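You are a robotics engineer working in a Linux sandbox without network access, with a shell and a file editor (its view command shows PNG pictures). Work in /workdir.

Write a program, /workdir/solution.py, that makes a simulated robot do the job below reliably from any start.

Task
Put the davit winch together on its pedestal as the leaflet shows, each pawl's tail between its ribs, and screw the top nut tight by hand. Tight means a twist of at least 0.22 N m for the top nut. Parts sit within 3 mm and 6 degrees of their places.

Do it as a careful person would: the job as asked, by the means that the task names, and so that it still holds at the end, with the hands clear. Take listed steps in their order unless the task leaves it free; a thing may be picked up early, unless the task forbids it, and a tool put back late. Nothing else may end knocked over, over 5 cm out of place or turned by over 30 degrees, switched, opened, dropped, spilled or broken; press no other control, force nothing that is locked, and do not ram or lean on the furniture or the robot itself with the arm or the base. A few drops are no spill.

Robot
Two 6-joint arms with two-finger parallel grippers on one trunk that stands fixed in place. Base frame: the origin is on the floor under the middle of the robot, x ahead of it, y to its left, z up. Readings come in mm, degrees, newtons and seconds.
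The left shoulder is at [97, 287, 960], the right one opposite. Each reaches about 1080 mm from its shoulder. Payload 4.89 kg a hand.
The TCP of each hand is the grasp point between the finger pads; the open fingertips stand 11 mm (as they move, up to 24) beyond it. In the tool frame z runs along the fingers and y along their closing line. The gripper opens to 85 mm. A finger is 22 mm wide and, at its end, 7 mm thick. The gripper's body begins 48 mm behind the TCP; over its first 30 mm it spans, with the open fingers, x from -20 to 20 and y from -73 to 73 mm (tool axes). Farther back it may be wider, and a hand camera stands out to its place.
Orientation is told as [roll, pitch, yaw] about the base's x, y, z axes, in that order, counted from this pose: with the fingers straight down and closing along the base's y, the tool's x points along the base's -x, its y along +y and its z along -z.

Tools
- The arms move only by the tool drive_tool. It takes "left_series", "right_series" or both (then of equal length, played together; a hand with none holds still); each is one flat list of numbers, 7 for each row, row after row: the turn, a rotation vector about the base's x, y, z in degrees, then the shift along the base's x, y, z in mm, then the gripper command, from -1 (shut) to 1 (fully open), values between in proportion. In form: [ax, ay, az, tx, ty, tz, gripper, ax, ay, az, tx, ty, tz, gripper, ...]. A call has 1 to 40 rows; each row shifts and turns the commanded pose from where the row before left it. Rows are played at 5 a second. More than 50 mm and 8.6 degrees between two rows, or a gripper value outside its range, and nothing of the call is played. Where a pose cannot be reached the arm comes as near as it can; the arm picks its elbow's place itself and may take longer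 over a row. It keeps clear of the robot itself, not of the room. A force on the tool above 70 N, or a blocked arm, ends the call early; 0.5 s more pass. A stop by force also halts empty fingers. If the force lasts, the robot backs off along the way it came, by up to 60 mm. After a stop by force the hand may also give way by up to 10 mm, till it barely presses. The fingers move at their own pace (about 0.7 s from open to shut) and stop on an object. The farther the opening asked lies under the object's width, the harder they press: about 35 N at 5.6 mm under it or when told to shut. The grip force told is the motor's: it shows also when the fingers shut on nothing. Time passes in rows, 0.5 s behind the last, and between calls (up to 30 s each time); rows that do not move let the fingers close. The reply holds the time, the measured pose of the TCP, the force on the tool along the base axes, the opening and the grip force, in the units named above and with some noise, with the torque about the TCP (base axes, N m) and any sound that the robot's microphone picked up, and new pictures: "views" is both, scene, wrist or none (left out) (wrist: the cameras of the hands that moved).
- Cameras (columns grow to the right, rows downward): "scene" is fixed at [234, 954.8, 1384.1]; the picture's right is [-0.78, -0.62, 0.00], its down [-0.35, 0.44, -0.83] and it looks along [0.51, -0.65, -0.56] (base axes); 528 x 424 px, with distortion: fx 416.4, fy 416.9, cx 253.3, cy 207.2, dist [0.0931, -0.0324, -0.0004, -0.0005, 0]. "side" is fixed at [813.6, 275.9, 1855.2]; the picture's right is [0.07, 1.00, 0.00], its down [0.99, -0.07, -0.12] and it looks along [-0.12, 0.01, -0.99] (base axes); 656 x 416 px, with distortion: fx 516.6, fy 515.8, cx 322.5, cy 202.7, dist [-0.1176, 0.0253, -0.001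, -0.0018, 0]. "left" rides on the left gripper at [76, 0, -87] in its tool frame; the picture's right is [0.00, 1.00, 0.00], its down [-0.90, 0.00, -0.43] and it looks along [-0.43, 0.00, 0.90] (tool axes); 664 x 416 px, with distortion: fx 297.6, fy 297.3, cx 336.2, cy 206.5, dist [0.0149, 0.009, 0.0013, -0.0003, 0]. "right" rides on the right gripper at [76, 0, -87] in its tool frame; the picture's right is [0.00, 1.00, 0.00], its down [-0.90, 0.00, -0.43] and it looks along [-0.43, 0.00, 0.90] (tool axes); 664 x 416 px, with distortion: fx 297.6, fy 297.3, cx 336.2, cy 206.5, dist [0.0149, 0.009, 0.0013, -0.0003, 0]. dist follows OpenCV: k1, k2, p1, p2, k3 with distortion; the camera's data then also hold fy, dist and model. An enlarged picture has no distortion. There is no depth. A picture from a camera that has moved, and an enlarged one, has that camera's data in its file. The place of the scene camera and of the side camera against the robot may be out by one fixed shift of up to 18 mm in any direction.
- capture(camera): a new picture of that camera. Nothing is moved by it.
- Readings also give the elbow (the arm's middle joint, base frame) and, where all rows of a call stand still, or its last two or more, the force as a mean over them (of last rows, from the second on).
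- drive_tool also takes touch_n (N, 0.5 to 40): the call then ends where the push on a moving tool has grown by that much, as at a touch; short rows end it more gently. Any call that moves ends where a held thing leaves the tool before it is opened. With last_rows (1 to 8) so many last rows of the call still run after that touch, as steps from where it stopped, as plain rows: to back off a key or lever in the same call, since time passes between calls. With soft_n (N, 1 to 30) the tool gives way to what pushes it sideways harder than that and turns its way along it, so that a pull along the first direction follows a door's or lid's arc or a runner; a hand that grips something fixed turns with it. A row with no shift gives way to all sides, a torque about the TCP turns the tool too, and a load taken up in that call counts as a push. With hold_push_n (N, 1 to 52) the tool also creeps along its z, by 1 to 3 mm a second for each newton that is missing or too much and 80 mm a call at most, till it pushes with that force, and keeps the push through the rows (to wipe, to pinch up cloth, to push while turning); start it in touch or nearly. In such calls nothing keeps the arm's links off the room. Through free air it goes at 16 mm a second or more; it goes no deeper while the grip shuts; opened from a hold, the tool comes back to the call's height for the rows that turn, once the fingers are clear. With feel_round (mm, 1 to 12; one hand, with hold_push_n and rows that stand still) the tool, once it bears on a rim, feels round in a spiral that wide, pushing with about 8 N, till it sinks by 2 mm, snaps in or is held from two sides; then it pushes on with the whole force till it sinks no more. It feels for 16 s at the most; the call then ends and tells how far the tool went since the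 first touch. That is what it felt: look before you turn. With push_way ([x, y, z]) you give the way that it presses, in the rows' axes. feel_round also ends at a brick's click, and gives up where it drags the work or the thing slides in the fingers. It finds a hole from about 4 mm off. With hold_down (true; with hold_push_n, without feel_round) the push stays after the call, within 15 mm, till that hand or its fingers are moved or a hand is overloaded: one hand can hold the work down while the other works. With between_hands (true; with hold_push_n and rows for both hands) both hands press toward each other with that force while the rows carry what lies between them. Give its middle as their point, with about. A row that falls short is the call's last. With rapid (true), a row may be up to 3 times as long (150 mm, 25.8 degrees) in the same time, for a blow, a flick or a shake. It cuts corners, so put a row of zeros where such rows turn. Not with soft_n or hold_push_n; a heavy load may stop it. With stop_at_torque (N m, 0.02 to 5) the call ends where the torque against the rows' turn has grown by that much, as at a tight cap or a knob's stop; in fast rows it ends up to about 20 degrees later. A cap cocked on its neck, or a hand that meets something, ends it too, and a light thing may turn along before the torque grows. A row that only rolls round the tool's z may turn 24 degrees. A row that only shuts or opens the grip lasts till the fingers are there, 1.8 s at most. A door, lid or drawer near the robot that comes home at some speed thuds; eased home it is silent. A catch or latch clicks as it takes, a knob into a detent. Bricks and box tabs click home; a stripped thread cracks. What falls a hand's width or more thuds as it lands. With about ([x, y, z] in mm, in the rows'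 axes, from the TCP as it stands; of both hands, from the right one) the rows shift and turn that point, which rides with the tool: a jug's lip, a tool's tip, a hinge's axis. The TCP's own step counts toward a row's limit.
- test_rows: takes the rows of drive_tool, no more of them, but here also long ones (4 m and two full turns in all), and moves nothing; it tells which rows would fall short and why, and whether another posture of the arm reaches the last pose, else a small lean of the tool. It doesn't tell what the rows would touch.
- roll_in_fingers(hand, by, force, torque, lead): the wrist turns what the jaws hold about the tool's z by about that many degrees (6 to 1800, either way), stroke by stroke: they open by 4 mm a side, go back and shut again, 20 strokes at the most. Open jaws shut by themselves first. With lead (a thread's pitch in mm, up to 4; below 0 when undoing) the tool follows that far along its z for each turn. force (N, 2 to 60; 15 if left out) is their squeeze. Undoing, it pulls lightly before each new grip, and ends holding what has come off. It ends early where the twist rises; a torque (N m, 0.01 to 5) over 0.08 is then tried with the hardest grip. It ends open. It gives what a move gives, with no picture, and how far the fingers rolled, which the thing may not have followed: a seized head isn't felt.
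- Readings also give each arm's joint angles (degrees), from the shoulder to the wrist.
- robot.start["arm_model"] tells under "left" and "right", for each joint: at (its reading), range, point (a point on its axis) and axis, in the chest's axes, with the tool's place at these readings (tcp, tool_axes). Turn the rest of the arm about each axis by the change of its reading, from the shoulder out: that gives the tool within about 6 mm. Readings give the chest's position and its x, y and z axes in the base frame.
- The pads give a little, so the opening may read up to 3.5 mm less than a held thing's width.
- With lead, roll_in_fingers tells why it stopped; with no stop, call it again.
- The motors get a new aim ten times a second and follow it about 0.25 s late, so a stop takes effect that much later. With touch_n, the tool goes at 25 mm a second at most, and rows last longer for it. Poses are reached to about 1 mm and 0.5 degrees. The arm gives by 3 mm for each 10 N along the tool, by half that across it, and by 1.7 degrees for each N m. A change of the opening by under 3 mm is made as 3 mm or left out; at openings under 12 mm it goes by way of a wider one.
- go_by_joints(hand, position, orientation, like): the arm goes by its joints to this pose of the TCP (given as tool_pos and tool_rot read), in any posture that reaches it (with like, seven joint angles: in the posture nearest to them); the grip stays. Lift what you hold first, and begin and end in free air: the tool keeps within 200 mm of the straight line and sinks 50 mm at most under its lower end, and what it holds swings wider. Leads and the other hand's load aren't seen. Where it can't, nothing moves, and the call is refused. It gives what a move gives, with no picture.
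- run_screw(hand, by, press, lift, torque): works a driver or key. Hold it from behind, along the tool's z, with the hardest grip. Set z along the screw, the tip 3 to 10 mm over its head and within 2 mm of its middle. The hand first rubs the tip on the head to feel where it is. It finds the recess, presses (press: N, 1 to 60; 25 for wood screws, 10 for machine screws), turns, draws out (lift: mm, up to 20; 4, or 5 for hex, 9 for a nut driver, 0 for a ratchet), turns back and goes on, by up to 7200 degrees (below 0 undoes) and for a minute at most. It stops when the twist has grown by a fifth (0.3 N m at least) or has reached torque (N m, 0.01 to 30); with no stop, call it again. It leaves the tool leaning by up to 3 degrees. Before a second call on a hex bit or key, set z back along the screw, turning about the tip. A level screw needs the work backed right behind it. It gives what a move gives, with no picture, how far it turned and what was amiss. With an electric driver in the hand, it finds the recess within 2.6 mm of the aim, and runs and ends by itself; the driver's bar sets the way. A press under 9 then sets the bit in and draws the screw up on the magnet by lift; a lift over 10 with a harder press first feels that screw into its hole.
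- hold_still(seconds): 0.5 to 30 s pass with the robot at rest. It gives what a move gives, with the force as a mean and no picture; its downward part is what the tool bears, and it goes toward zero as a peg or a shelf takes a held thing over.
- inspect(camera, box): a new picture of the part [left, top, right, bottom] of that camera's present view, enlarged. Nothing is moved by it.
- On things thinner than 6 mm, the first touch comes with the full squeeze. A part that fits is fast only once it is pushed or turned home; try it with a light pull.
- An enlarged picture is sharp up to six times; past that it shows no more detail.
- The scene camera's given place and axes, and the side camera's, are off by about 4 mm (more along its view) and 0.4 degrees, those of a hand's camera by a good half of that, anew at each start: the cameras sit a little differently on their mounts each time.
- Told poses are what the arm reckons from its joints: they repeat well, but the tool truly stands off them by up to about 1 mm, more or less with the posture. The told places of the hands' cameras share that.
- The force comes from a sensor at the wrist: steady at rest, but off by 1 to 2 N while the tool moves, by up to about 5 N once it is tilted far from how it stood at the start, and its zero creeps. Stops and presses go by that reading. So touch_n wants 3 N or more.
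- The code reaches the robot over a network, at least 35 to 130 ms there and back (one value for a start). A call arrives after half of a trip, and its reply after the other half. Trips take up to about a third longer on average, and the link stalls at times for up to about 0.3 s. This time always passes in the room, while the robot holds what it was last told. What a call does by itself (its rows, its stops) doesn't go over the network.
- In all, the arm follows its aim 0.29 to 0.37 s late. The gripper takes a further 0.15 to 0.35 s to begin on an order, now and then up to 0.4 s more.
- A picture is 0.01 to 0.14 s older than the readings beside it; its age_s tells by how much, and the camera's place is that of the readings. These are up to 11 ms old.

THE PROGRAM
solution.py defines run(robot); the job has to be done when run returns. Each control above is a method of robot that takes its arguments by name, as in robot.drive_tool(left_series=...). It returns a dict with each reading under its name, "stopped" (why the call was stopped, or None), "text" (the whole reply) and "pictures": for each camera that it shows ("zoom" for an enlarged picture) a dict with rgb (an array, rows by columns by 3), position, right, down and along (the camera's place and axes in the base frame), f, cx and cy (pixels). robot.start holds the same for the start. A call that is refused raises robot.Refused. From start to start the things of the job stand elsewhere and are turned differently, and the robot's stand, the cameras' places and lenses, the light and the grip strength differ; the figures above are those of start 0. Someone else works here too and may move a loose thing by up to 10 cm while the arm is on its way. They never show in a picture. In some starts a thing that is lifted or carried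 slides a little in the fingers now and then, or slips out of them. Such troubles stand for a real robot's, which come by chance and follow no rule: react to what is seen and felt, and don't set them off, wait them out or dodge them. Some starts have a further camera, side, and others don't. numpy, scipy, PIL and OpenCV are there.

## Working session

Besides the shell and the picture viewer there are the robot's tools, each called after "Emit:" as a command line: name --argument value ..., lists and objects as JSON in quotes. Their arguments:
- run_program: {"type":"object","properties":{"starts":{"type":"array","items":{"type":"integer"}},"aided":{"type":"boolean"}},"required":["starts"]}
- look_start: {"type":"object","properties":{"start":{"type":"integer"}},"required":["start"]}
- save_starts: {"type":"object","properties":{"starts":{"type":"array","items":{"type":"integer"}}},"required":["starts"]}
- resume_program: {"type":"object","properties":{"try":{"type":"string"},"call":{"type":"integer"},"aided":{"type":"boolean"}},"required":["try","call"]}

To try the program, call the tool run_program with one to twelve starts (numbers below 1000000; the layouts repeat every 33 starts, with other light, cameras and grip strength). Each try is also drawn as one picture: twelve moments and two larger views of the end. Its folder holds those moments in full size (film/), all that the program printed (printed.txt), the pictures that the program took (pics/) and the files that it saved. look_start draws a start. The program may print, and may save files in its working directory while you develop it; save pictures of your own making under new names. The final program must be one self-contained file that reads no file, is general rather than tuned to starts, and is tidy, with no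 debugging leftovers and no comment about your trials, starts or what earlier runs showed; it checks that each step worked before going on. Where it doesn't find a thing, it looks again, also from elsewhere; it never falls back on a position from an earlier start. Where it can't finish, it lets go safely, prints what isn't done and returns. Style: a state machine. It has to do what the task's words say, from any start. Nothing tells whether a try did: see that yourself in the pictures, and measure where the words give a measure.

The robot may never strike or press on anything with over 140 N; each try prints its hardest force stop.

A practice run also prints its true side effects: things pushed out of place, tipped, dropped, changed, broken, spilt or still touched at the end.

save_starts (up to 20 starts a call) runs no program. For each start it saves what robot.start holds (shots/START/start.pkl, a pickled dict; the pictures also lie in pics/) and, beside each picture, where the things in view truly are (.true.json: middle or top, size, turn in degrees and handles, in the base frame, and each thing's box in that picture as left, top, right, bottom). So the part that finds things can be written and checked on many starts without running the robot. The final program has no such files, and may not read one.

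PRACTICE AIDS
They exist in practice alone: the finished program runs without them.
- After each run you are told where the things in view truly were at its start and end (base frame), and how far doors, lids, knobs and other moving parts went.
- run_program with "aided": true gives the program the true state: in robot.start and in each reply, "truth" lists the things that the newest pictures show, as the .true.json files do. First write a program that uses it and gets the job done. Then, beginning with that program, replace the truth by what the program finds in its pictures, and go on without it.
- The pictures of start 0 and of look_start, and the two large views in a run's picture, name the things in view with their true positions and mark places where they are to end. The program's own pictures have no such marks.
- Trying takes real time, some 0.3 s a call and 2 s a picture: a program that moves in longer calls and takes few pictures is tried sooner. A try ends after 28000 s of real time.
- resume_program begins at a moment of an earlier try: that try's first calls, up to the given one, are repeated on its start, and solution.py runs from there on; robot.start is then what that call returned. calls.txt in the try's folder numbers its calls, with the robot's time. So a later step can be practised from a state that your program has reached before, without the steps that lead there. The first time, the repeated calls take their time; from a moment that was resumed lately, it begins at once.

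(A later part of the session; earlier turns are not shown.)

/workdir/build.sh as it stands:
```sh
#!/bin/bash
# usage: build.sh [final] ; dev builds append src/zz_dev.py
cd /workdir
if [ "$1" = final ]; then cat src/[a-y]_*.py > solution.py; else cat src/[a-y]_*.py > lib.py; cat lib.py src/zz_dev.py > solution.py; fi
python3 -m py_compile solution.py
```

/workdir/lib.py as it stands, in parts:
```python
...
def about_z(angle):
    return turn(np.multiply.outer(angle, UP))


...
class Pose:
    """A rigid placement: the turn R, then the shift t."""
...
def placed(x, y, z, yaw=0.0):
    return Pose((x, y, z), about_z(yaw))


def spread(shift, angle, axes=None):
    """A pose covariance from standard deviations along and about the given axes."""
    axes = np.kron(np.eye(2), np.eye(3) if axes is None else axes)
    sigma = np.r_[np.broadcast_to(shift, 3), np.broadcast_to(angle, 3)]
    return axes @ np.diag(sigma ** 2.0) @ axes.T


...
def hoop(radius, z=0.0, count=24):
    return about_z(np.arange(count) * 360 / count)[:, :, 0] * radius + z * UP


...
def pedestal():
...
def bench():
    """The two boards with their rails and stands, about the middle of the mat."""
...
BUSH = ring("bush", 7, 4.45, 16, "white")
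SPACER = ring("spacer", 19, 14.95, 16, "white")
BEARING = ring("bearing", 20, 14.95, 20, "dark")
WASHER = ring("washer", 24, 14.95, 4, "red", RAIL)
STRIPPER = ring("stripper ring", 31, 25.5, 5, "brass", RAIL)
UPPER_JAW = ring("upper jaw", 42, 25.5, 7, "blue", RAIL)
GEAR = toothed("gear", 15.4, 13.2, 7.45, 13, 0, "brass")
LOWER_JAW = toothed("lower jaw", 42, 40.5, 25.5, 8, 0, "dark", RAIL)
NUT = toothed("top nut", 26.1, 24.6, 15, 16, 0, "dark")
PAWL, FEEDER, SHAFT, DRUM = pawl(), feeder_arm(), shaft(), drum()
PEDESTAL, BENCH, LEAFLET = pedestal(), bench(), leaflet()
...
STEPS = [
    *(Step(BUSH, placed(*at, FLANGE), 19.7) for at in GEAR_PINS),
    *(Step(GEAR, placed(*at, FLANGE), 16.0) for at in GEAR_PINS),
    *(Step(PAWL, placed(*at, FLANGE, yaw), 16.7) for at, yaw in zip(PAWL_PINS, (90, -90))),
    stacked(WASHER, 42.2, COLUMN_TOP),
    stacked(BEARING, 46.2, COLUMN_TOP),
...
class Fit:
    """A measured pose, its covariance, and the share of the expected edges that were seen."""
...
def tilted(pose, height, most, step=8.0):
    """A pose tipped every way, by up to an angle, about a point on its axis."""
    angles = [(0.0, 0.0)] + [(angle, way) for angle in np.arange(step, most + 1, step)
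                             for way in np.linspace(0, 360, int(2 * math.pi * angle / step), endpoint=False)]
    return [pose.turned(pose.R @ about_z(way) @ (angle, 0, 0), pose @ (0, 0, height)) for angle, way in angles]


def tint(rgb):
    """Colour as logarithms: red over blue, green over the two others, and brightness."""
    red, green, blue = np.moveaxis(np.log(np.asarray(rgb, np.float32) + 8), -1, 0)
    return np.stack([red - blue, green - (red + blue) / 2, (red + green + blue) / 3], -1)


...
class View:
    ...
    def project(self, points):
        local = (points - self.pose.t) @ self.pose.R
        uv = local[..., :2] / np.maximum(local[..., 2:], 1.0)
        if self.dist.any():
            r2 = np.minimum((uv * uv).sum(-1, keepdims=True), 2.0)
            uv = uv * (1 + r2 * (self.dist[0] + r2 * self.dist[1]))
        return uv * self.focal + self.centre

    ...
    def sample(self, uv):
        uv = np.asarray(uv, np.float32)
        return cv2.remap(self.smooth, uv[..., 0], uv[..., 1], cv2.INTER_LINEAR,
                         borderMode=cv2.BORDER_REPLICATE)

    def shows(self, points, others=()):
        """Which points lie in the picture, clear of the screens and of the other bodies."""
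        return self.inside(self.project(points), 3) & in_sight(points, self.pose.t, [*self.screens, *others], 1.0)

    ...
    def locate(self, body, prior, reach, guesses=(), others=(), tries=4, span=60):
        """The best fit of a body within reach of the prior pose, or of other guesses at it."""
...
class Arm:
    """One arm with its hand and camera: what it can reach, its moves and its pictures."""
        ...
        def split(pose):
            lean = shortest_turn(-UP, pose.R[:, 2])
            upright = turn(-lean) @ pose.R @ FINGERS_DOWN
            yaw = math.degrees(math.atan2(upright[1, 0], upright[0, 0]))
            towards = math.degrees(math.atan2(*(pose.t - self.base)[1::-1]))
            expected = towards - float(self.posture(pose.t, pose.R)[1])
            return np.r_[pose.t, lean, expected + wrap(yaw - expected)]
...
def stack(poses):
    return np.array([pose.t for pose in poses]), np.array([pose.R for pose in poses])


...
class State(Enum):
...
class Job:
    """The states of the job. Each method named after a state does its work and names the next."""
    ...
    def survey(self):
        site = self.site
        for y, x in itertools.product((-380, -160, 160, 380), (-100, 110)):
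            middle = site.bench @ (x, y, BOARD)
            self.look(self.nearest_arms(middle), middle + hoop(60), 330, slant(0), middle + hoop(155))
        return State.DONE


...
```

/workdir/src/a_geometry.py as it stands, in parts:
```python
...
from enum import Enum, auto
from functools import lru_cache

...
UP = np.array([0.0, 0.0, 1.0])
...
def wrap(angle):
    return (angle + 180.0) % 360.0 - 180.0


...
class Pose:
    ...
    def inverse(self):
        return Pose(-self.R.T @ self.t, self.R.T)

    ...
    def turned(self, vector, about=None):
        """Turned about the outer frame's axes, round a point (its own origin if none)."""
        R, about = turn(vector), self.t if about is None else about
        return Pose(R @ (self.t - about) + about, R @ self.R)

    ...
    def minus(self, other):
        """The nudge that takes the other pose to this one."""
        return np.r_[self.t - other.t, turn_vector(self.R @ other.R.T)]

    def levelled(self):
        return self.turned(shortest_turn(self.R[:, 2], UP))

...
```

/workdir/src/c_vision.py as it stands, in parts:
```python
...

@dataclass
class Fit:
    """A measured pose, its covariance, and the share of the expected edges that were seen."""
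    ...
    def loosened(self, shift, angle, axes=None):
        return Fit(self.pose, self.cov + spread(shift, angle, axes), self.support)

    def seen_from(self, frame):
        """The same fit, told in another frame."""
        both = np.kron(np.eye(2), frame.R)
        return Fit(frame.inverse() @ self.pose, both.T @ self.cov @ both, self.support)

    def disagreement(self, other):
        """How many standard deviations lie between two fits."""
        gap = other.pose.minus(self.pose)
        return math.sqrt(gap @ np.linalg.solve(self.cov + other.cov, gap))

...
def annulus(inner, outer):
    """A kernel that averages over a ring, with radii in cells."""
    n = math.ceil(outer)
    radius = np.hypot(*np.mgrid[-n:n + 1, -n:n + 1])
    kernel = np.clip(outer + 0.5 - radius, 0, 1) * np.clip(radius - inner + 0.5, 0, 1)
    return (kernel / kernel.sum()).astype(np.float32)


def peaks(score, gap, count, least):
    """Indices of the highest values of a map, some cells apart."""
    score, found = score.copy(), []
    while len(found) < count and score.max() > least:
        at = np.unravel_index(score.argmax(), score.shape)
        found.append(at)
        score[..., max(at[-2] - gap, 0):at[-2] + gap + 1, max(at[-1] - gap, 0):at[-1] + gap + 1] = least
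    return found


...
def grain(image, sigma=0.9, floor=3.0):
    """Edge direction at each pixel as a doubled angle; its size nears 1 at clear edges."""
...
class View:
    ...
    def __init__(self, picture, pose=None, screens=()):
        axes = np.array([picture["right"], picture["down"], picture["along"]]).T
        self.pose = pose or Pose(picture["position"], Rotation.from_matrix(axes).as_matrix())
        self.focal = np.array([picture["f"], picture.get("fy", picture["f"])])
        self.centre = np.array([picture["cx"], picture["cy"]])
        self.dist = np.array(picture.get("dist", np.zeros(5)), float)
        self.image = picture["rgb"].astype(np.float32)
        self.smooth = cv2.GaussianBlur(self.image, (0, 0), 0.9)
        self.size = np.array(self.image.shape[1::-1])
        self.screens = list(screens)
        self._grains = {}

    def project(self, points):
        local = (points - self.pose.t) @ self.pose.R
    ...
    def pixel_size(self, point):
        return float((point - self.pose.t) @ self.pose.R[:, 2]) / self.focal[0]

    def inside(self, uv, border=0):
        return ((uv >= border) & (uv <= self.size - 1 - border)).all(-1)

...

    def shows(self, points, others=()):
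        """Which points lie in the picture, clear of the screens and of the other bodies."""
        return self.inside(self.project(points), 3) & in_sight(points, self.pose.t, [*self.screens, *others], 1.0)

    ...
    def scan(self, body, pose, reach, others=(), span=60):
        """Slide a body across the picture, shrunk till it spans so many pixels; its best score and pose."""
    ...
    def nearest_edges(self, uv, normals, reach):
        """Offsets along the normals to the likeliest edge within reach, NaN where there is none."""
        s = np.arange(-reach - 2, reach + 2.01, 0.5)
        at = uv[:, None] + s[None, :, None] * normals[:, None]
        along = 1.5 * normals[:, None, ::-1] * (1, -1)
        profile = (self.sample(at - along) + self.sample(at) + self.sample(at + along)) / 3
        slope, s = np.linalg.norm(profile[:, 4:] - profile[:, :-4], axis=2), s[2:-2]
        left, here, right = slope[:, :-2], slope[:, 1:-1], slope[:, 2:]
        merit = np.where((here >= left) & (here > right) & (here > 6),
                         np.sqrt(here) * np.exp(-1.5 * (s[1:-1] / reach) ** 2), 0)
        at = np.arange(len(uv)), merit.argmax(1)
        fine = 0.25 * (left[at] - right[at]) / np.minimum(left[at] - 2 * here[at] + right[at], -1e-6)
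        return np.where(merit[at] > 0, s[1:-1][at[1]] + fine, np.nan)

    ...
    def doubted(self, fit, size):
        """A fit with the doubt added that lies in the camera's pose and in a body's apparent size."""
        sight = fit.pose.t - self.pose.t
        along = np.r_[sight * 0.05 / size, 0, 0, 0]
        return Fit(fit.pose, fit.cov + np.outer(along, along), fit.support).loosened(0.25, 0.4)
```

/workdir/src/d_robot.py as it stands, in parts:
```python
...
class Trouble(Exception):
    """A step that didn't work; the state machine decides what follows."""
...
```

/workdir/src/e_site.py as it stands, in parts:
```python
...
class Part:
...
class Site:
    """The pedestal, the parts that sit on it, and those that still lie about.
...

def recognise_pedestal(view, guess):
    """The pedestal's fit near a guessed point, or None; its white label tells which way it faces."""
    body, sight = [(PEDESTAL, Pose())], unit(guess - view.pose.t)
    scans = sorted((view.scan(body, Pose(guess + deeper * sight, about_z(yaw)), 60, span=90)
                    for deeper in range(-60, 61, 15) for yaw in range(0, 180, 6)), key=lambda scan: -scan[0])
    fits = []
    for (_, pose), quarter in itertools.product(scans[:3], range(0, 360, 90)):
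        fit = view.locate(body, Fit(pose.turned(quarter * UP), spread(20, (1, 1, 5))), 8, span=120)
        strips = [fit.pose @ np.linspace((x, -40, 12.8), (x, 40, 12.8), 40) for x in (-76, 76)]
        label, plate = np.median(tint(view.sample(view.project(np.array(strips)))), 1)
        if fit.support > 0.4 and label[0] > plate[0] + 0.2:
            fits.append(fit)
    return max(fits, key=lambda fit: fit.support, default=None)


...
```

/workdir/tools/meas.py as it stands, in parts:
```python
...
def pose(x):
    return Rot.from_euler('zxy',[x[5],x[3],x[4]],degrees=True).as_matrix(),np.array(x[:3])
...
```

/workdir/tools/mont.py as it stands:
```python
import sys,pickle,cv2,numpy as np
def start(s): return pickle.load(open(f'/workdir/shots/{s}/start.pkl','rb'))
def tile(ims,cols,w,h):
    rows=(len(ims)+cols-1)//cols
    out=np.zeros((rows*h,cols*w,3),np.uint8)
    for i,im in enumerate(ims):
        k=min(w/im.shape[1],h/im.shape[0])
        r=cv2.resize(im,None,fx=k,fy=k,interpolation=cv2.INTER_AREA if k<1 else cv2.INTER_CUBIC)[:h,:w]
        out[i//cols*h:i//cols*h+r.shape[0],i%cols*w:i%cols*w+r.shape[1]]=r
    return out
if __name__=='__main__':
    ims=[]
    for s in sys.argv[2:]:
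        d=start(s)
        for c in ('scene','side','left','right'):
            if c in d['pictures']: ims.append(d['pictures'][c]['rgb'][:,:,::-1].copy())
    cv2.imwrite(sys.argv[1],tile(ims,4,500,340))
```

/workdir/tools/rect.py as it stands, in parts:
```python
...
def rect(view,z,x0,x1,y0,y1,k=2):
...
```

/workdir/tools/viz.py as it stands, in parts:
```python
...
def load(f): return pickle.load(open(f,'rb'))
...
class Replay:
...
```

View /workdir/v/t.png

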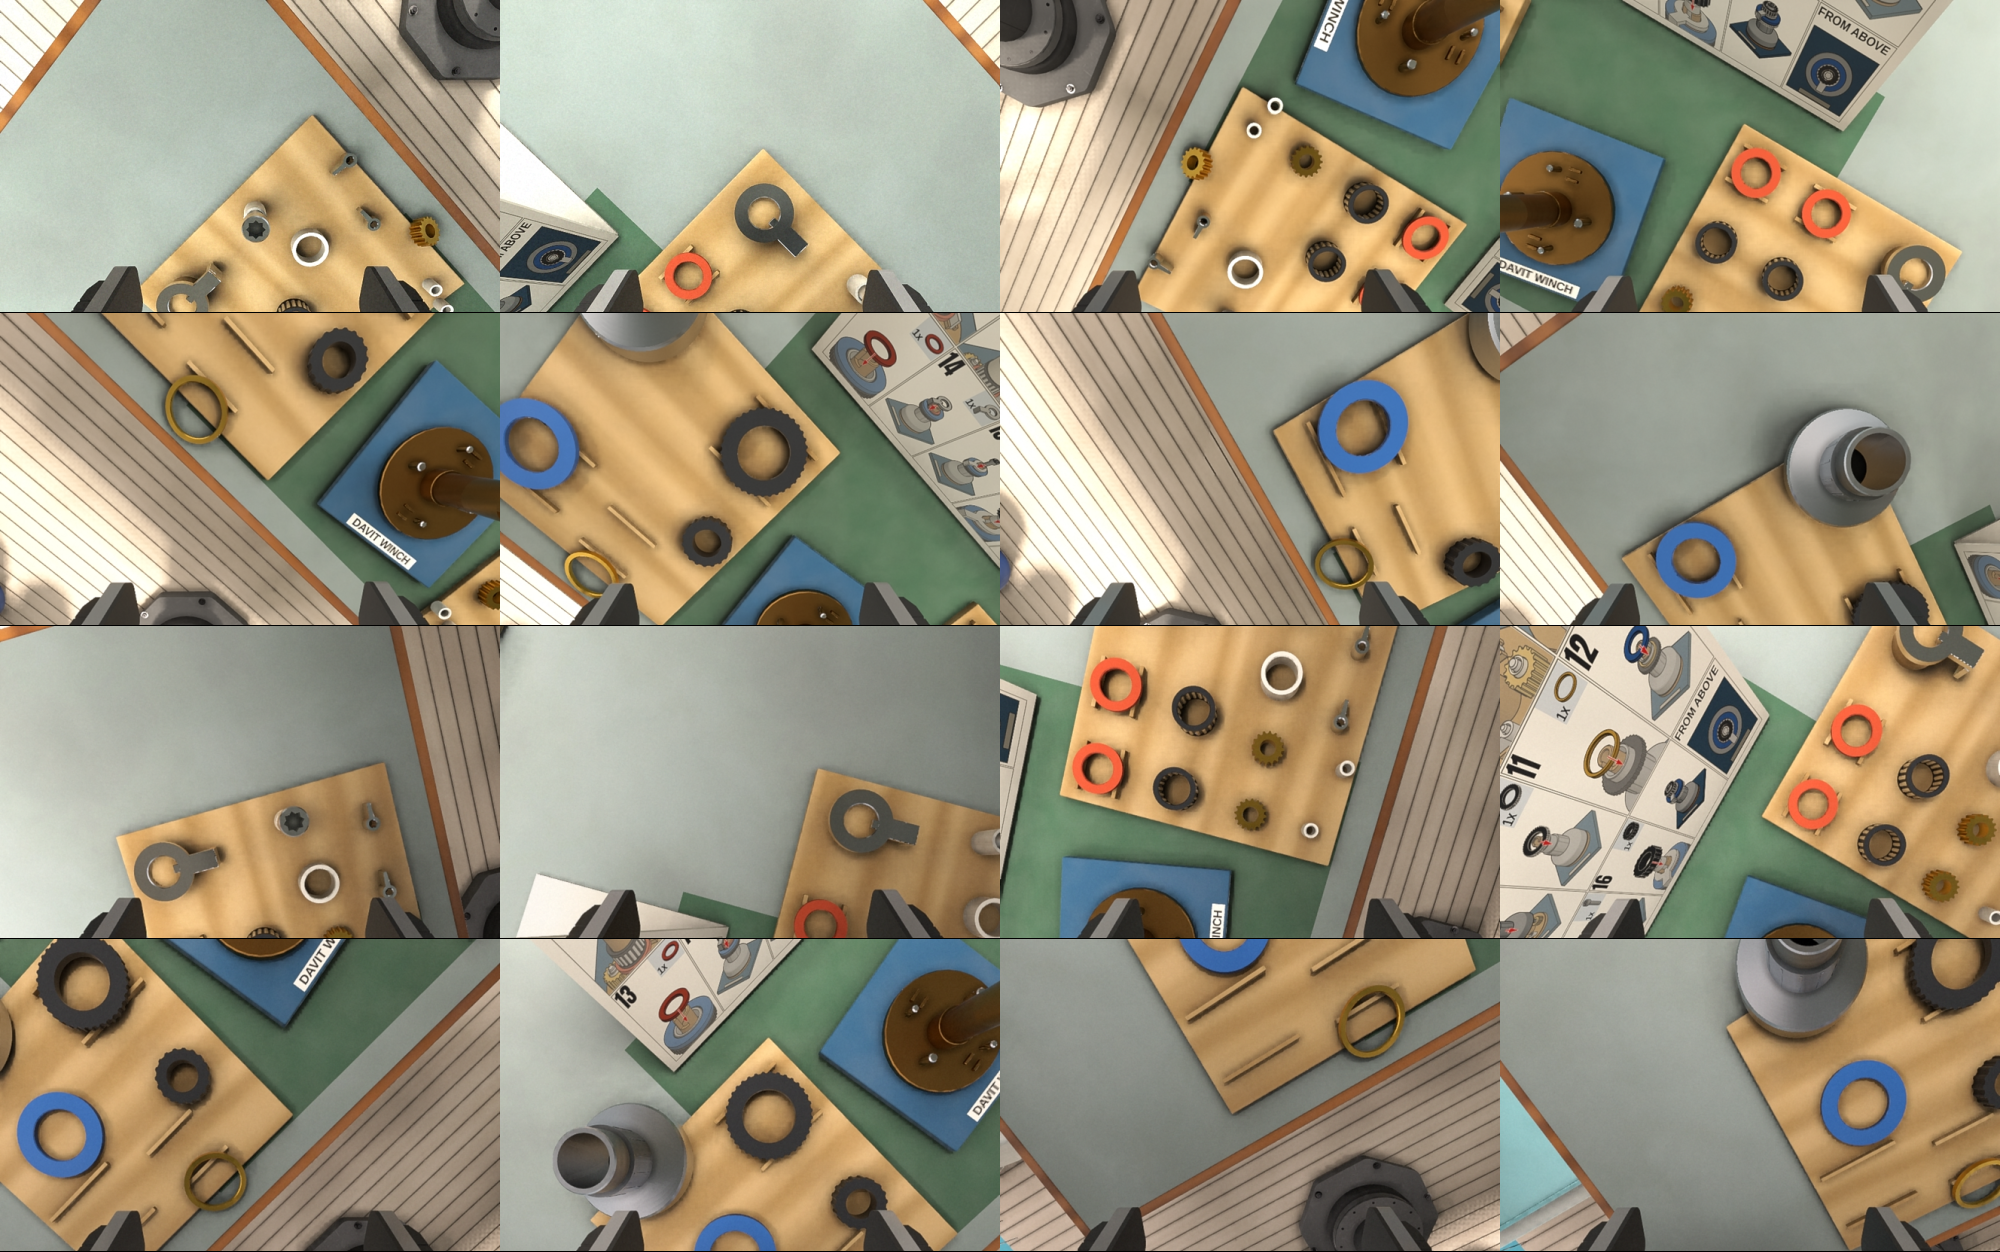

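```bash
cd /workdir/tools; cat > t7.py <<'E'
from viz import *
import lib,io,contextlib
def views_of(run):
    V=[]; orig=Arm.photograph
    def ph(s,*a,**k): v=orig(s,*a,**k); V.append(v); return v
    Arm.photograph=ph
    job=Job(Replay(run)); st=State.FIND_PEDESTAL
    with contextlib.redirect_stdout(io.StringIO()):
        while st is not State.SURVEY: st=getattr(job,st.name.lower())()
        n=len(V); job.survey()
    Arm.photograph=orig
    return job.site,V[n:]
for run in sys.argv[1:]:
    site,V=views_of(run)
    pickle.dump((site.pedestal,V),open(f'/workdir/v/survey_{run}.pkl','wb'))
E
python3 t7.py 010_start0 010_start2 010_start22 010_start28
cat >> viz.py <<'E'
KINDS={'gear bush':BUSH,'winch gear':GEAR,'winch pawl':PAWL,'roller bearing':BEARING,'thrust washer':WASHER,'bearing spacer':SPACER,'winch drum':DRUM,'lower jaw':LOWER_JAW,'stripper ring':STRIPPER,'upper jaw':UPPER_JAW}
def truth(s):
    T={}
    for f in glob.glob(f'/workdir/shots/{s%33}/pics/*.true.json'):
        for t in json.load(open(f))['things']: T[(t['name'],tuple(t['centre']))]=t
    out=[]
    for t in T.values():
        if t['name'] in KINDS:
            k=KINDS[t['name']]; P=placed(*t['centre'],t['yaw'])
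            off=(-7,0,-6.5) if k is PAWL else (0,0,25.5) if k is DRUM else (0,0,-k.height/2)
            out.append((k,P@Pose(off),t['tilt']))
    return out
E
cat > t8.py <<'E'
from viz import *
from collections import defaultdict
R=defaultdict(list)
for f in glob.glob('/workdir/v/survey_*.pkl'):
    s=int(f.split('start')[1][:-4]); ped,V=load(f)
    T=truth(s); sp=[p for k,p,t in T if k is SPACER][0]; B=Pose(sp.t-(0,0,9),sp.R@about_z(90))@Pose((40,282,0))
    T+=[(FEEDER,B@placed(100,-335,29,180),0),(SHAFT,B@placed(-25,-350,59),0),(NUT,B@placed(-15,153,9),0)]
    for v in V:
        med=np.median(tint(v.image[::4,::4])[...,2])
        for k,P,tilt in T:
            if not v.shows(P@hoop(k.radius+3,k.height)).all(): continue
            fit=v.locate(k.body,Fit(P,spread(8,(20,20,10))),10,tilted(P,k.height,tilt+4))
            r=(k.radius+k.bore)/2 if k.bore else 10
            c=np.median(tint(v.sample(v.project(fit.pose@hoop(r,k.height))[None]))[0],0)
            R[k.name].append([*c,c[2]-med,fit.support])
        for n,p in (('wood',(20,-200,9)),('wood',(10,260,9)),('table',(-50,-420,0)),('table',(-50,430,0)),('mat',(120,0,0))):
            if v.shows(B@hoop(8)+B.R@p).all():
                c=np.median(tint(v.sample(v.project(B@hoop(8)+B.R@p)[None]))[0],0); R[n].append([*c,c[2]-med,0])
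for n,r in R.items():
    r=np.array(r); print('%-14s'%n,len(r),*[np.round(np.percentile(r[:,i],[0,50,100]),2) for i in range(5)])
E
python3 t8.py
```

```text
pawl           15 [0.   0.09 0.17] [0.03 0.04 0.07] [4.4  4.61 4.71] [-0.62 -0.39 -0.19] [0.68 0.81 0.87]
spacer         9 [0.01 0.04 0.14] [0.   0.01 0.02] [5.4  5.52 5.56] [0.35 0.55 0.7 ] [0.72 0.81 0.86]
shaft          4 [-0.01  0.07  0.09] [0.03 0.04 0.06] [4.51 4.59 4.75] [-0.52 -0.47 -0.41] [0.7  0.75 0.79]
table          15 [-0.13 -0.06  0.03] [0.04 0.05 0.06] [4.89 5.08 5.27] [-0.14  0.02  0.09] [0. 0. 0.]
feeder arm     6 [-0.04  0.07  0.14] [0.04 0.04 0.05] [4.38 4.51 4.57] [-0.8  -0.72 -0.42] [0.78 0.83 0.88]
bush           9 [0.02 0.05 0.14] [0.01 0.02 0.02] [5.33 5.48 5.53] [0.49 0.56 0.67] [0.73 0.8  0.85]
gear           11 [1.03 1.18 1.31] [0.3  0.36 0.39] [4.04 4.21 4.79] [-0.79 -0.68 -0.19] [1.11 1.2  1.51]
bearing        15 [-0.12  0.03  0.08] [-0.01  0.    0.01] [4.03 4.18 4.24] [-0.91 -0.76 -0.59] [0.76 0.8  0.84]
wood           21 [-1.    0.51  0.67] [0.02 0.1  0.1 ] [4.69 5.03 5.23] [-0.29  0.11  0.34] [0. 0. 0.]
washer         13 [1.17 1.28 1.32] [-0.24 -0.23 -0.22] [4.69 4.83 4.9 ] [-0.48 -0.14  0.04] [0.75 0.86 0.9 ]
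lower jaw      6 [-0.14 -0.08  0.03] [-0.01  0.    0.  ] [4.   4.15 4.23] [-0.95 -0.7  -0.61] [1.07 1.14 1.23]
stripper ring  6 [1.12 1.17 1.23] [0.33 0.36 0.38] [4.04 4.25 4.56] [-0.85 -0.61 -0.43] [0.72 0.8  0.83]
top nut        7 [-0.14 -0.08  0.56] [-0.    0.    0.07] [4.02 4.18 4.41] [-0.83 -0.69 -0.46] [0.43 1.19 1.42]
mat            8 [-0.58 -0.06  0.02] [0.09 0.24 0.25] [4.66 4.73 4.84] [-0.35 -0.1  -0.01] [0. 0. 0.]
upper jaw      7 [-1.13 -0.98 -0.9 ] [0.01 0.05 0.05] [4.58 4.74 4.8 ] [-0.32 -0.3  -0.05] [0.7  0.83 0.86]
drum           4 [-0.07 -0.02  0.07] [-0.01  0.03  0.03] [4.37 4.7  4.99] [-0.59 -0.36  0.17] [0.69 0.76 0.79]
```

```bash
cd /workdir; python3 - <<'E'
p='/workdir/src/c_vision.py'; s=open(p).read()
old=s[s.index("        profile = (self.sample(at - along)"):s.index("        at = np.arange(len(uv))")]
new='''        before, after = self.sample(at - along), self.sample(at + along)
        profile = (before + self.sample(at) + after) / 3
        slope, s = np.linalg.norm(profile[:, 4:] - profile[:, :-4], axis=2), s[2:-2]
        left, here, right = slope[:, :-2], slope[:, 1:-1], slope[:, 2:]
        least = np.maximum(6, 1.2 * np.linalg.norm(after - before, axis=2)[:, 3:-3])
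        merit = np.where((here >= left) & (here > right) & (here > least),
                         np.sqrt(here) * np.exp(-1.5 * (s[1:-1] / reach) ** 2), 0)
'''
s=s.replace(old,new)
s=s.replace('''        self._grains = {}

''','''        self.brightness = np.median(tint(self.image[::4, ::4])[..., 2])
        self._grains = {}

''',1)
s=s.replace('''    def shows(self, points''','''    def likeness(self, rgb, colour):
        """How well pixels match a colour, from 0 to 1."""
        typical, scatter = COLOURS[colour]
        return np.exp(-0.5 * (((tint(rgb) - (0, 0, self.brightness) - typical) / scatter) ** 2).sum(-1))

    def shows(self, points''')
s=s.replace('''@dataclass
class Fit:''','''# The parts' colours as tints against the picture's brightness, and how far these scatter.
COLOURS = {
    "white": ((0.05, 0.01, 0.55), (0.20, 0.08, 0.30)),
    "steel": ((0.05, 0.04, -0.45), (0.22, 0.08, 0.35)),
    "dark": ((-0.03, 0.0, -0.80), (0.22, 0.08, 0.30)),
    "brass": ((1.15, 0.33, -0.55), (0.30, 0.10, 0.60)),
    "red": ((1.25, -0.23, -0.15), (0.35, 0.12, 0.50)),
    "blue": ((-0.98, 0.05, -0.25), (0.30, 0.12, 0.50)),
}


@dataclass
class Fit:''')
s=s.replace('''def peaks(score''','''def rim_match(field_, radius):
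    """How well a circle, with a radius in cells, agrees with a grain field at each place."""
    weight = annulus(radius - 0.5, radius + 0.5)
    n = len(weight) // 2
    angle = 2 * np.arctan2(*np.mgrid[-n:n + 1, -n:n + 1])
    return sum(cv2.filter2D(field_[..., k], -1, weight * wave(angle)) for k, wave in enumerate((np.cos, np.sin)))


def peaks(score''')
open(p,'w').write(s)
p='/workdir/src/e_site.py'; s=open(p).read()
s=s.replace('''

def recognise_pedestal''','''
    def fit_bench(self, views):
        """Find the boards, which stand a little askew from the pedestal."""
        body, prior = [(BENCH, Pose())], Fit(self.pedestal, spread((30, 30, 0.3), (0.05, 0.05, 8)))
        guesses = [self.pedestal.turned(yaw * UP) for yaw in np.arange(-12, 12.1, 1.5)]
        fits = [view.locate(body, prior, 60, guesses, span=200) for view in views]
        fits = [fit.loosened(0.7, 0.2) for fit in fits if fit.support > 0.5]
        agreeing = max(([b for b in fits if a.disagreement(b) < 4] for a in fits), key=len, default=[])
        if len(agreeing) < 2:
            raise Trouble("the boards weren't found")
        self.bench = reduce(Fit.fused, agreeing).pose.levelled()

    def sightings(self, view, kind):
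        """Places where a picture shows rims and a face like the top of a part, with their scores."""
        cell = float(np.clip(kind.radius / 12, 0.8, 2.5))
        top = self.pedestal.t[2] + kind.rests_at + kind.height
        ray = view.pose.R[:, 2]
        middle = view.pose.t + ray * (top - view.pose.t[2]) / ray[2]
        steps = np.arange(-0.6, 0.6, cell / view.pixel_size(middle) / view.size[0]) * view.pixel_size(middle) * view.size[0]
        grid = middle + np.stack(np.meshgrid(steps, steps, 0), -1)[:, :, 0]
        uv = view.project(grid)
        flat = view.sample(uv)
        like = (view.likeness(flat, kind.colour) * view.inside(uv)).astype(np.float32)
        inner, outer = kind.bore / cell, kind.radius / cell
        face = cv2.filter2D(like, -1, annulus(inner + 0.5, outer - 0.5))
        face -= 0.6 * cv2.filter2D(like, -1, annulus(outer + 2, outer + 5))
        field_ = grain(flat)
        score = face + (rim_match(field_, outer) + rim_match(field_, inner + 0.4 if inner else outer)) / 2
        found = [(score[at], grid[at]) for at in peaks(score * view.inside(uv, 10), int(outer), 6, 0.3)]
        return [(value, point - kind.height * UP, view) for value, point in found
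                if view.shows(point[None], self.screens()).all() and (self.bench.inverse() @ point)[0] > -230]

    def screens(self):
        return [(shape, self.pedestal @ where) for shape, where in self.assembly] + [(LEAFLET, self.bench)]

    def spot(self, views, kinds):
        """Add to the loose parts those of the wanted kinds that the pictures show."""
        found = []
        for kind in dict.fromkeys(kinds):
            tried = []
            for _, point, view in sorted((s for view in views for s in self.sightings(view, kind)), key=lambda s: -s[0]):
                if len(tried) < kinds.count(kind) + 3 and self.vacant(kind, point) and all(
                        np.linalg.norm(point - other) > kind.radius + 5 for other in tried):
                    tried.append(point)
                    fit = recognise(view, kind, Fit(Pose(point), spread(7, (25, 25, 180))), 5, self.screens())
                    found.append(Part(kind, fit))
        kinds = list(kinds)
        for part in sorted(found, key=lambda part: -part.fit.support):
            if part.fit.support > 0.3 and part.kind in kinds and self.vacant(part.kind, part.fit.pose.t):
                kinds.remove(part.kind)
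                self.loose.append(part)

    def vacant(self, kind, point):
        return all(math.dist(point[:2], part.fit.pose.t[:2]) > 0.5 * (kind.radius + part.kind.radius)
                   for part in self.loose)


def recognise(view, kind, prior, reach, others=()):
    """A part's fit in one picture, tried at all the turns that the prior leaves open.

    Its support is lessened where the part's face hasn't the right colour.
    """
    tip, _, spin = np.minimum(2 * np.sqrt(np.diag(prior.seen_from(prior.pose).cov)[3:]), (40, 40, 180))
    guesses = tilted(prior.pose, kind.height, max(tip, _))
    if not kind.round:
        spun = [prior.pose @ placed(0, 0, 0, yaw) for yaw in np.arange(-spin, spin, 8.0)]
        _, best = max((view.scan(kind.body, pose, reach, others) for pose in spun), key=lambda scan: scan[0])
        prior = Fit(Pose(prior.pose.t, best.R), prior.cov)
        guesses = spun + tilted(best, kind.height, max(tip, _))
    fit = view.locate(kind.body, prior, reach, guesses, others)
    face = fit.pose @ hoop((kind.radius + kind.bore) / 2 if kind.bore else 0.8 * kind.radius, kind.height)
    shown = view.shows(face, others)
    like = view.likeness(view.sample(view.project(face)[None]), kind.colour)[0][shown].sum() / max(shown.sum(), 8)
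    return view.doubted(Fit(fit.pose, fit.cov, min(fit.support, 0.9) * min(1.0, 0.4 + like)), kind.radius)


def recognise_pedestal''',1)
s=s.replace('''    tip, _, spin = np.minimum(2 * np.sqrt(np.diag(prior.seen_from(prior.pose).cov)[3:]), (40, 40, 180))
    guesses = tilted(prior.pose, kind.height, max(tip, _))''','''    doubt = 2 * np.sqrt(np.diag(prior.seen_from(prior.pose).cov)[3:])
    tip, spin = min(doubt[:2].max(), 40), min(doubt[2], 180)
    guesses = tilted(prior.pose, kind.height, tip)''').replace('tilted(best, kind.height, max(tip, _))','tilted(best, kind.height, tip)')
open(p,'w').write(s)
E
sed -i 's/from functools import lru_cache/from functools import lru_cache, reduce/' src/a_geometry.py; ./build.sh; cd tools; python3 t7.py 010_start0 010_start2 010_start22 010_start28; cat > t9.py <<'E'
from viz import *
for f in sorted(glob.glob('/workdir/v/survey_*.pkl')):
    s=int(f.split('start')[1][:-4]); ped,V=load(f)
    T=truth(s); sp=[p for k,p,t in T if k is SPACER][0]; B=Pose(sp.t-(0,0,9),sp.R@about_z(90))@Pose((40,282,0))
    T+=[(FEEDER,B@placed(100,-335,29,180),0),(SHAFT,B@placed(-25,-350,59),0),(NUT,B@placed(-15,153,9),0)]
    site=Site(ped,110); t=time.time(); site.fit_bench(V); t1=time.time(); site.spot(V,[s.kind for s in STEPS])
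    print(s,'bench',site.bench.minus(B).round(1),len(site.loose),'%.1f %.1f'%(t1-t,time.time()-t1))
    for k,P,tilt in T:
        c=min((p for p in site.loose if p.kind is k),key=lambda p:np.linalg.norm(p.fit.pose.t-P.t),default=None)
        if c is None: print('   MISSING',k.name); continue
        d=c.fit.pose.t-P.t; bad=np.linalg.norm(d)>4 or abs(c.fit.pose.tilt-tilt)>5 or (not k.round and abs(wrap(c.fit.pose.yaw-P.yaw))>5) or c.fit.support<0.6
        if bad: print('  ',k.name,d.round(1),'tilt %.0f/%.0f'%(c.fit.pose.tilt,tilt),'yaw %.0f'%wrap(c.fit.pose.yaw-P.yaw),'sup %.2f'%c.fit.support)
E
python3 t9.py
```

```text
0 bench [ 4.3 -0.  -0.7 -0.   0.  -0. ] 18 1.2 38.7
   bush [ 0.8  0.1 -0.5] tilt 6/0 yaw 108 sup 0.75
   pawl [ 0.5  5.9 -0.5] tilt 25/0 yaw -0 sup 0.74
   bearing [-7.3  5.1  1.5] tilt 26/0 yaw 93 sup 0.65
   bush [ 0.  -2.8  0.6] tilt 13/0 yaw 113 sup 0.75
   gear [-3.5  2.4  1.6] tilt 13/0 yaw 85 sup 0.90
   pawl [ 0.2  3.3 -1.3] tilt 15/0 yaw 0 sup 0.73
   stripper ring [-1.2  0.2  2.7] tilt 18/7 yaw 171 sup 0.75
   feeder arm [-1.   1.7 -4.1] tilt 10/0 yaw -1 sup 0.80
   shaft [4.1 2.3 1.2] tilt 23/0 yaw -9 sup 0.74
2 bench [ 5.1  0.3  0.2 -0.  -0.   0. ] 18 1.3 41.6
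   bush [-4.4  4.4  0.7] tilt 25/0 yaw 93 sup 0.66
   pawl [-1.2  6.3  0.6] tilt 27/0 yaw -2 sup 0.77
   gear [ 3.1 -0.9 -5. ] tilt 35/36 yaw 106 sup 0.90
   pawl [-2.2  4.  -1.8] tilt 17/0 yaw 2 sup 0.70
   spacer [-139.4  500.    -4.1] tilt 49/0 yaw 89 sup 0.71
   drum [1.9 3.6 2. ] tilt 9/9 yaw 31 sup 0.74
   stripper ring [-0.3  0.3  7.9] tilt 14/17 yaw -12 sup 0.68
   shaft [2.6 2.4 1.5] tilt 17/0 yaw -4 sup 0.76
22 bench [ 3.2 -3.3  0.3  0.  -0.  -0. ] 17 1.3 42.2
   bush [-1.   2.6  1.2] tilt 11/0 yaw -169 sup 0.86
   gear [-2.   4.7  2.5] tilt 20/0 yaw 124 sup 0.90
   pawl [ 4.   6.5 -0.1] tilt 29/0 yaw -2 sup 0.78
   bearing [-52.9 -53.2   0.6] tilt 1/0 yaw 139 sup 0.73
   washer [ 0.3 -0.8  0.3] tilt 6/0 yaw 124 sup 0.88
   bush [-0.6  4.4  1.5] tilt 15/0 yaw 45 sup 0.86
   pawl [-0.5  0.7  0. ] tilt 5/0 yaw -2 sup 0.64
   spacer [-3.7 -2.4  1.2] tilt 17/0 yaw 153 sup 0.65
   drum [ 0.9 -0.9  4.7] tilt 0/0 yaw 18 sup 0.52
   upper jaw [-0.3 -0.7  0.3] tilt 8/0 yaw 141 sup 0.83
28 bench [ 4.2  4.   0.5  0.  -0.  -0. ] 17 1.2 41.1
   bush [-1.4 -1.7  0.9] tilt 11/0 yaw 27 sup 0.85
   gear [-2.1 -2.3  2.1] tilt 16/0 yaw 51 sup 0.90
   pawl [-4.1 -3.   1. ] tilt 25/0 yaw 0 sup 0.65
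   washer [0.5 0.2 0.5] tilt 14/0 yaw 45 sup 0.87
   bush [ 0.3 -4.1  1.7] tilt 17/0 yaw -178 sup 0.77
   pawl [-6.  -1.9 -2.8] tilt 21/0 yaw -2 sup 0.81
   drum [3.2 0.4 5.6] tilt 10/8 yaw 48 sup 0.35
   stripper ring [-0.7  2.7  5.4] tilt 17/17 yaw -47 sup 0.71
   MISSING upper jaw
   feeder arm [1.1 0.5 1. ] tilt 1/0 yaw -136 sup 0.68
   shaft [-0.3 -1.1  0.6] tilt 6/0 yaw -44 sup 0.66
   top nut [-24.8   0.3   1. ] tilt 2/0 yaw -45 sup 0.90
```

```bash
cd /workdir/tools; cat > t10.py <<'E'
from viz import *
from rect import rect
ped,V=load('/workdir/v/survey_010_start0.pkl')
ims=[rect(V[i],734,*b,k=3) for i,b in ((2,(610,830,-40,180)),(3,(730,950,-40,180)),(0,(610,830,-160,60)),(4,(610,830,330,550)),(5,(730,950,330,550)),(6,(610,830,450,670)))]
cv2.imwrite('/workdir/v/t.png',tile(ims,3,660,660))
import cProfile,pstats
site=Site(ped,110); site.fit_bench(V)
cProfile.run('site.spot(V,[s.kind for s in STEPS])','/tmp/p'); pstats.Stats('/tmp/p').sort_stats('cumtime').print_stats(18)
E
python3 t10.py | cut -c1-150 | tail -26
```

```text
         12813567 function calls (12807928 primitive calls) in 44.793 seconds

   Ordered by: cumulative time
   List reduced from 265 to 18 due to restriction <18>

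   ncalls  tottime  percall  cumtime  percall filename:lineno(function)
        1    0.000    0.000   44.794   44.794 {built-in method builtins.exec}
        1    0.000    0.000   44.794   44.794 <string>:1(<module>)
        1    0.005    0.005   44.794   44.794 /workdir/lib.py:922(spot)
       57    0.008    0.000   36.325    0.637 /workdir/lib.py:944(recognise)
       57    0.021    0.000   34.377    0.603 /workdir/lib.py:597(locate)
     8049    0.220    0.000   29.805    0.004 /workdir/lib.py:521(visible)
    16758    0.133    0.000   29.108    0.002 /workdir/lib.py:198(in_sight)
    34176   10.642    0.000   28.504    0.001 /workdir/lib.py:179(hides)
     8709    0.029    0.000   27.886    0.003 /workdir/lib.py:517(shows)
     6168    0.535    0.000   25.548    0.004 /workdir/lib.py:535(scan)
  1568444   15.745    0.000   15.745    0.000 {method 'reduce' of 'numpy.ufunc' objects}
13653/8118    0.007    0.000   11.203    0.001 {built-in method builtins.max}
      342    0.325    0.001   10.420    0.030 /workdir/lib.py:572(refine)
      342    0.001    0.000    9.509    0.028 /workdir/lib.py:605(<genexpr>)
17161/17057    0.013    0.000    8.466    0.000 {built-in method builtins.sorted}
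      450    0.017    0.000    8.452    0.019 /workdir/lib.py:927(<genexpr>)
      104    0.135    0.001    8.435    0.081 /workdir/lib.py:899(sightings)
   437267    0.150    0.000    5.446    0.000 {method 'max' of 'numpy.ndarray' objects}
```

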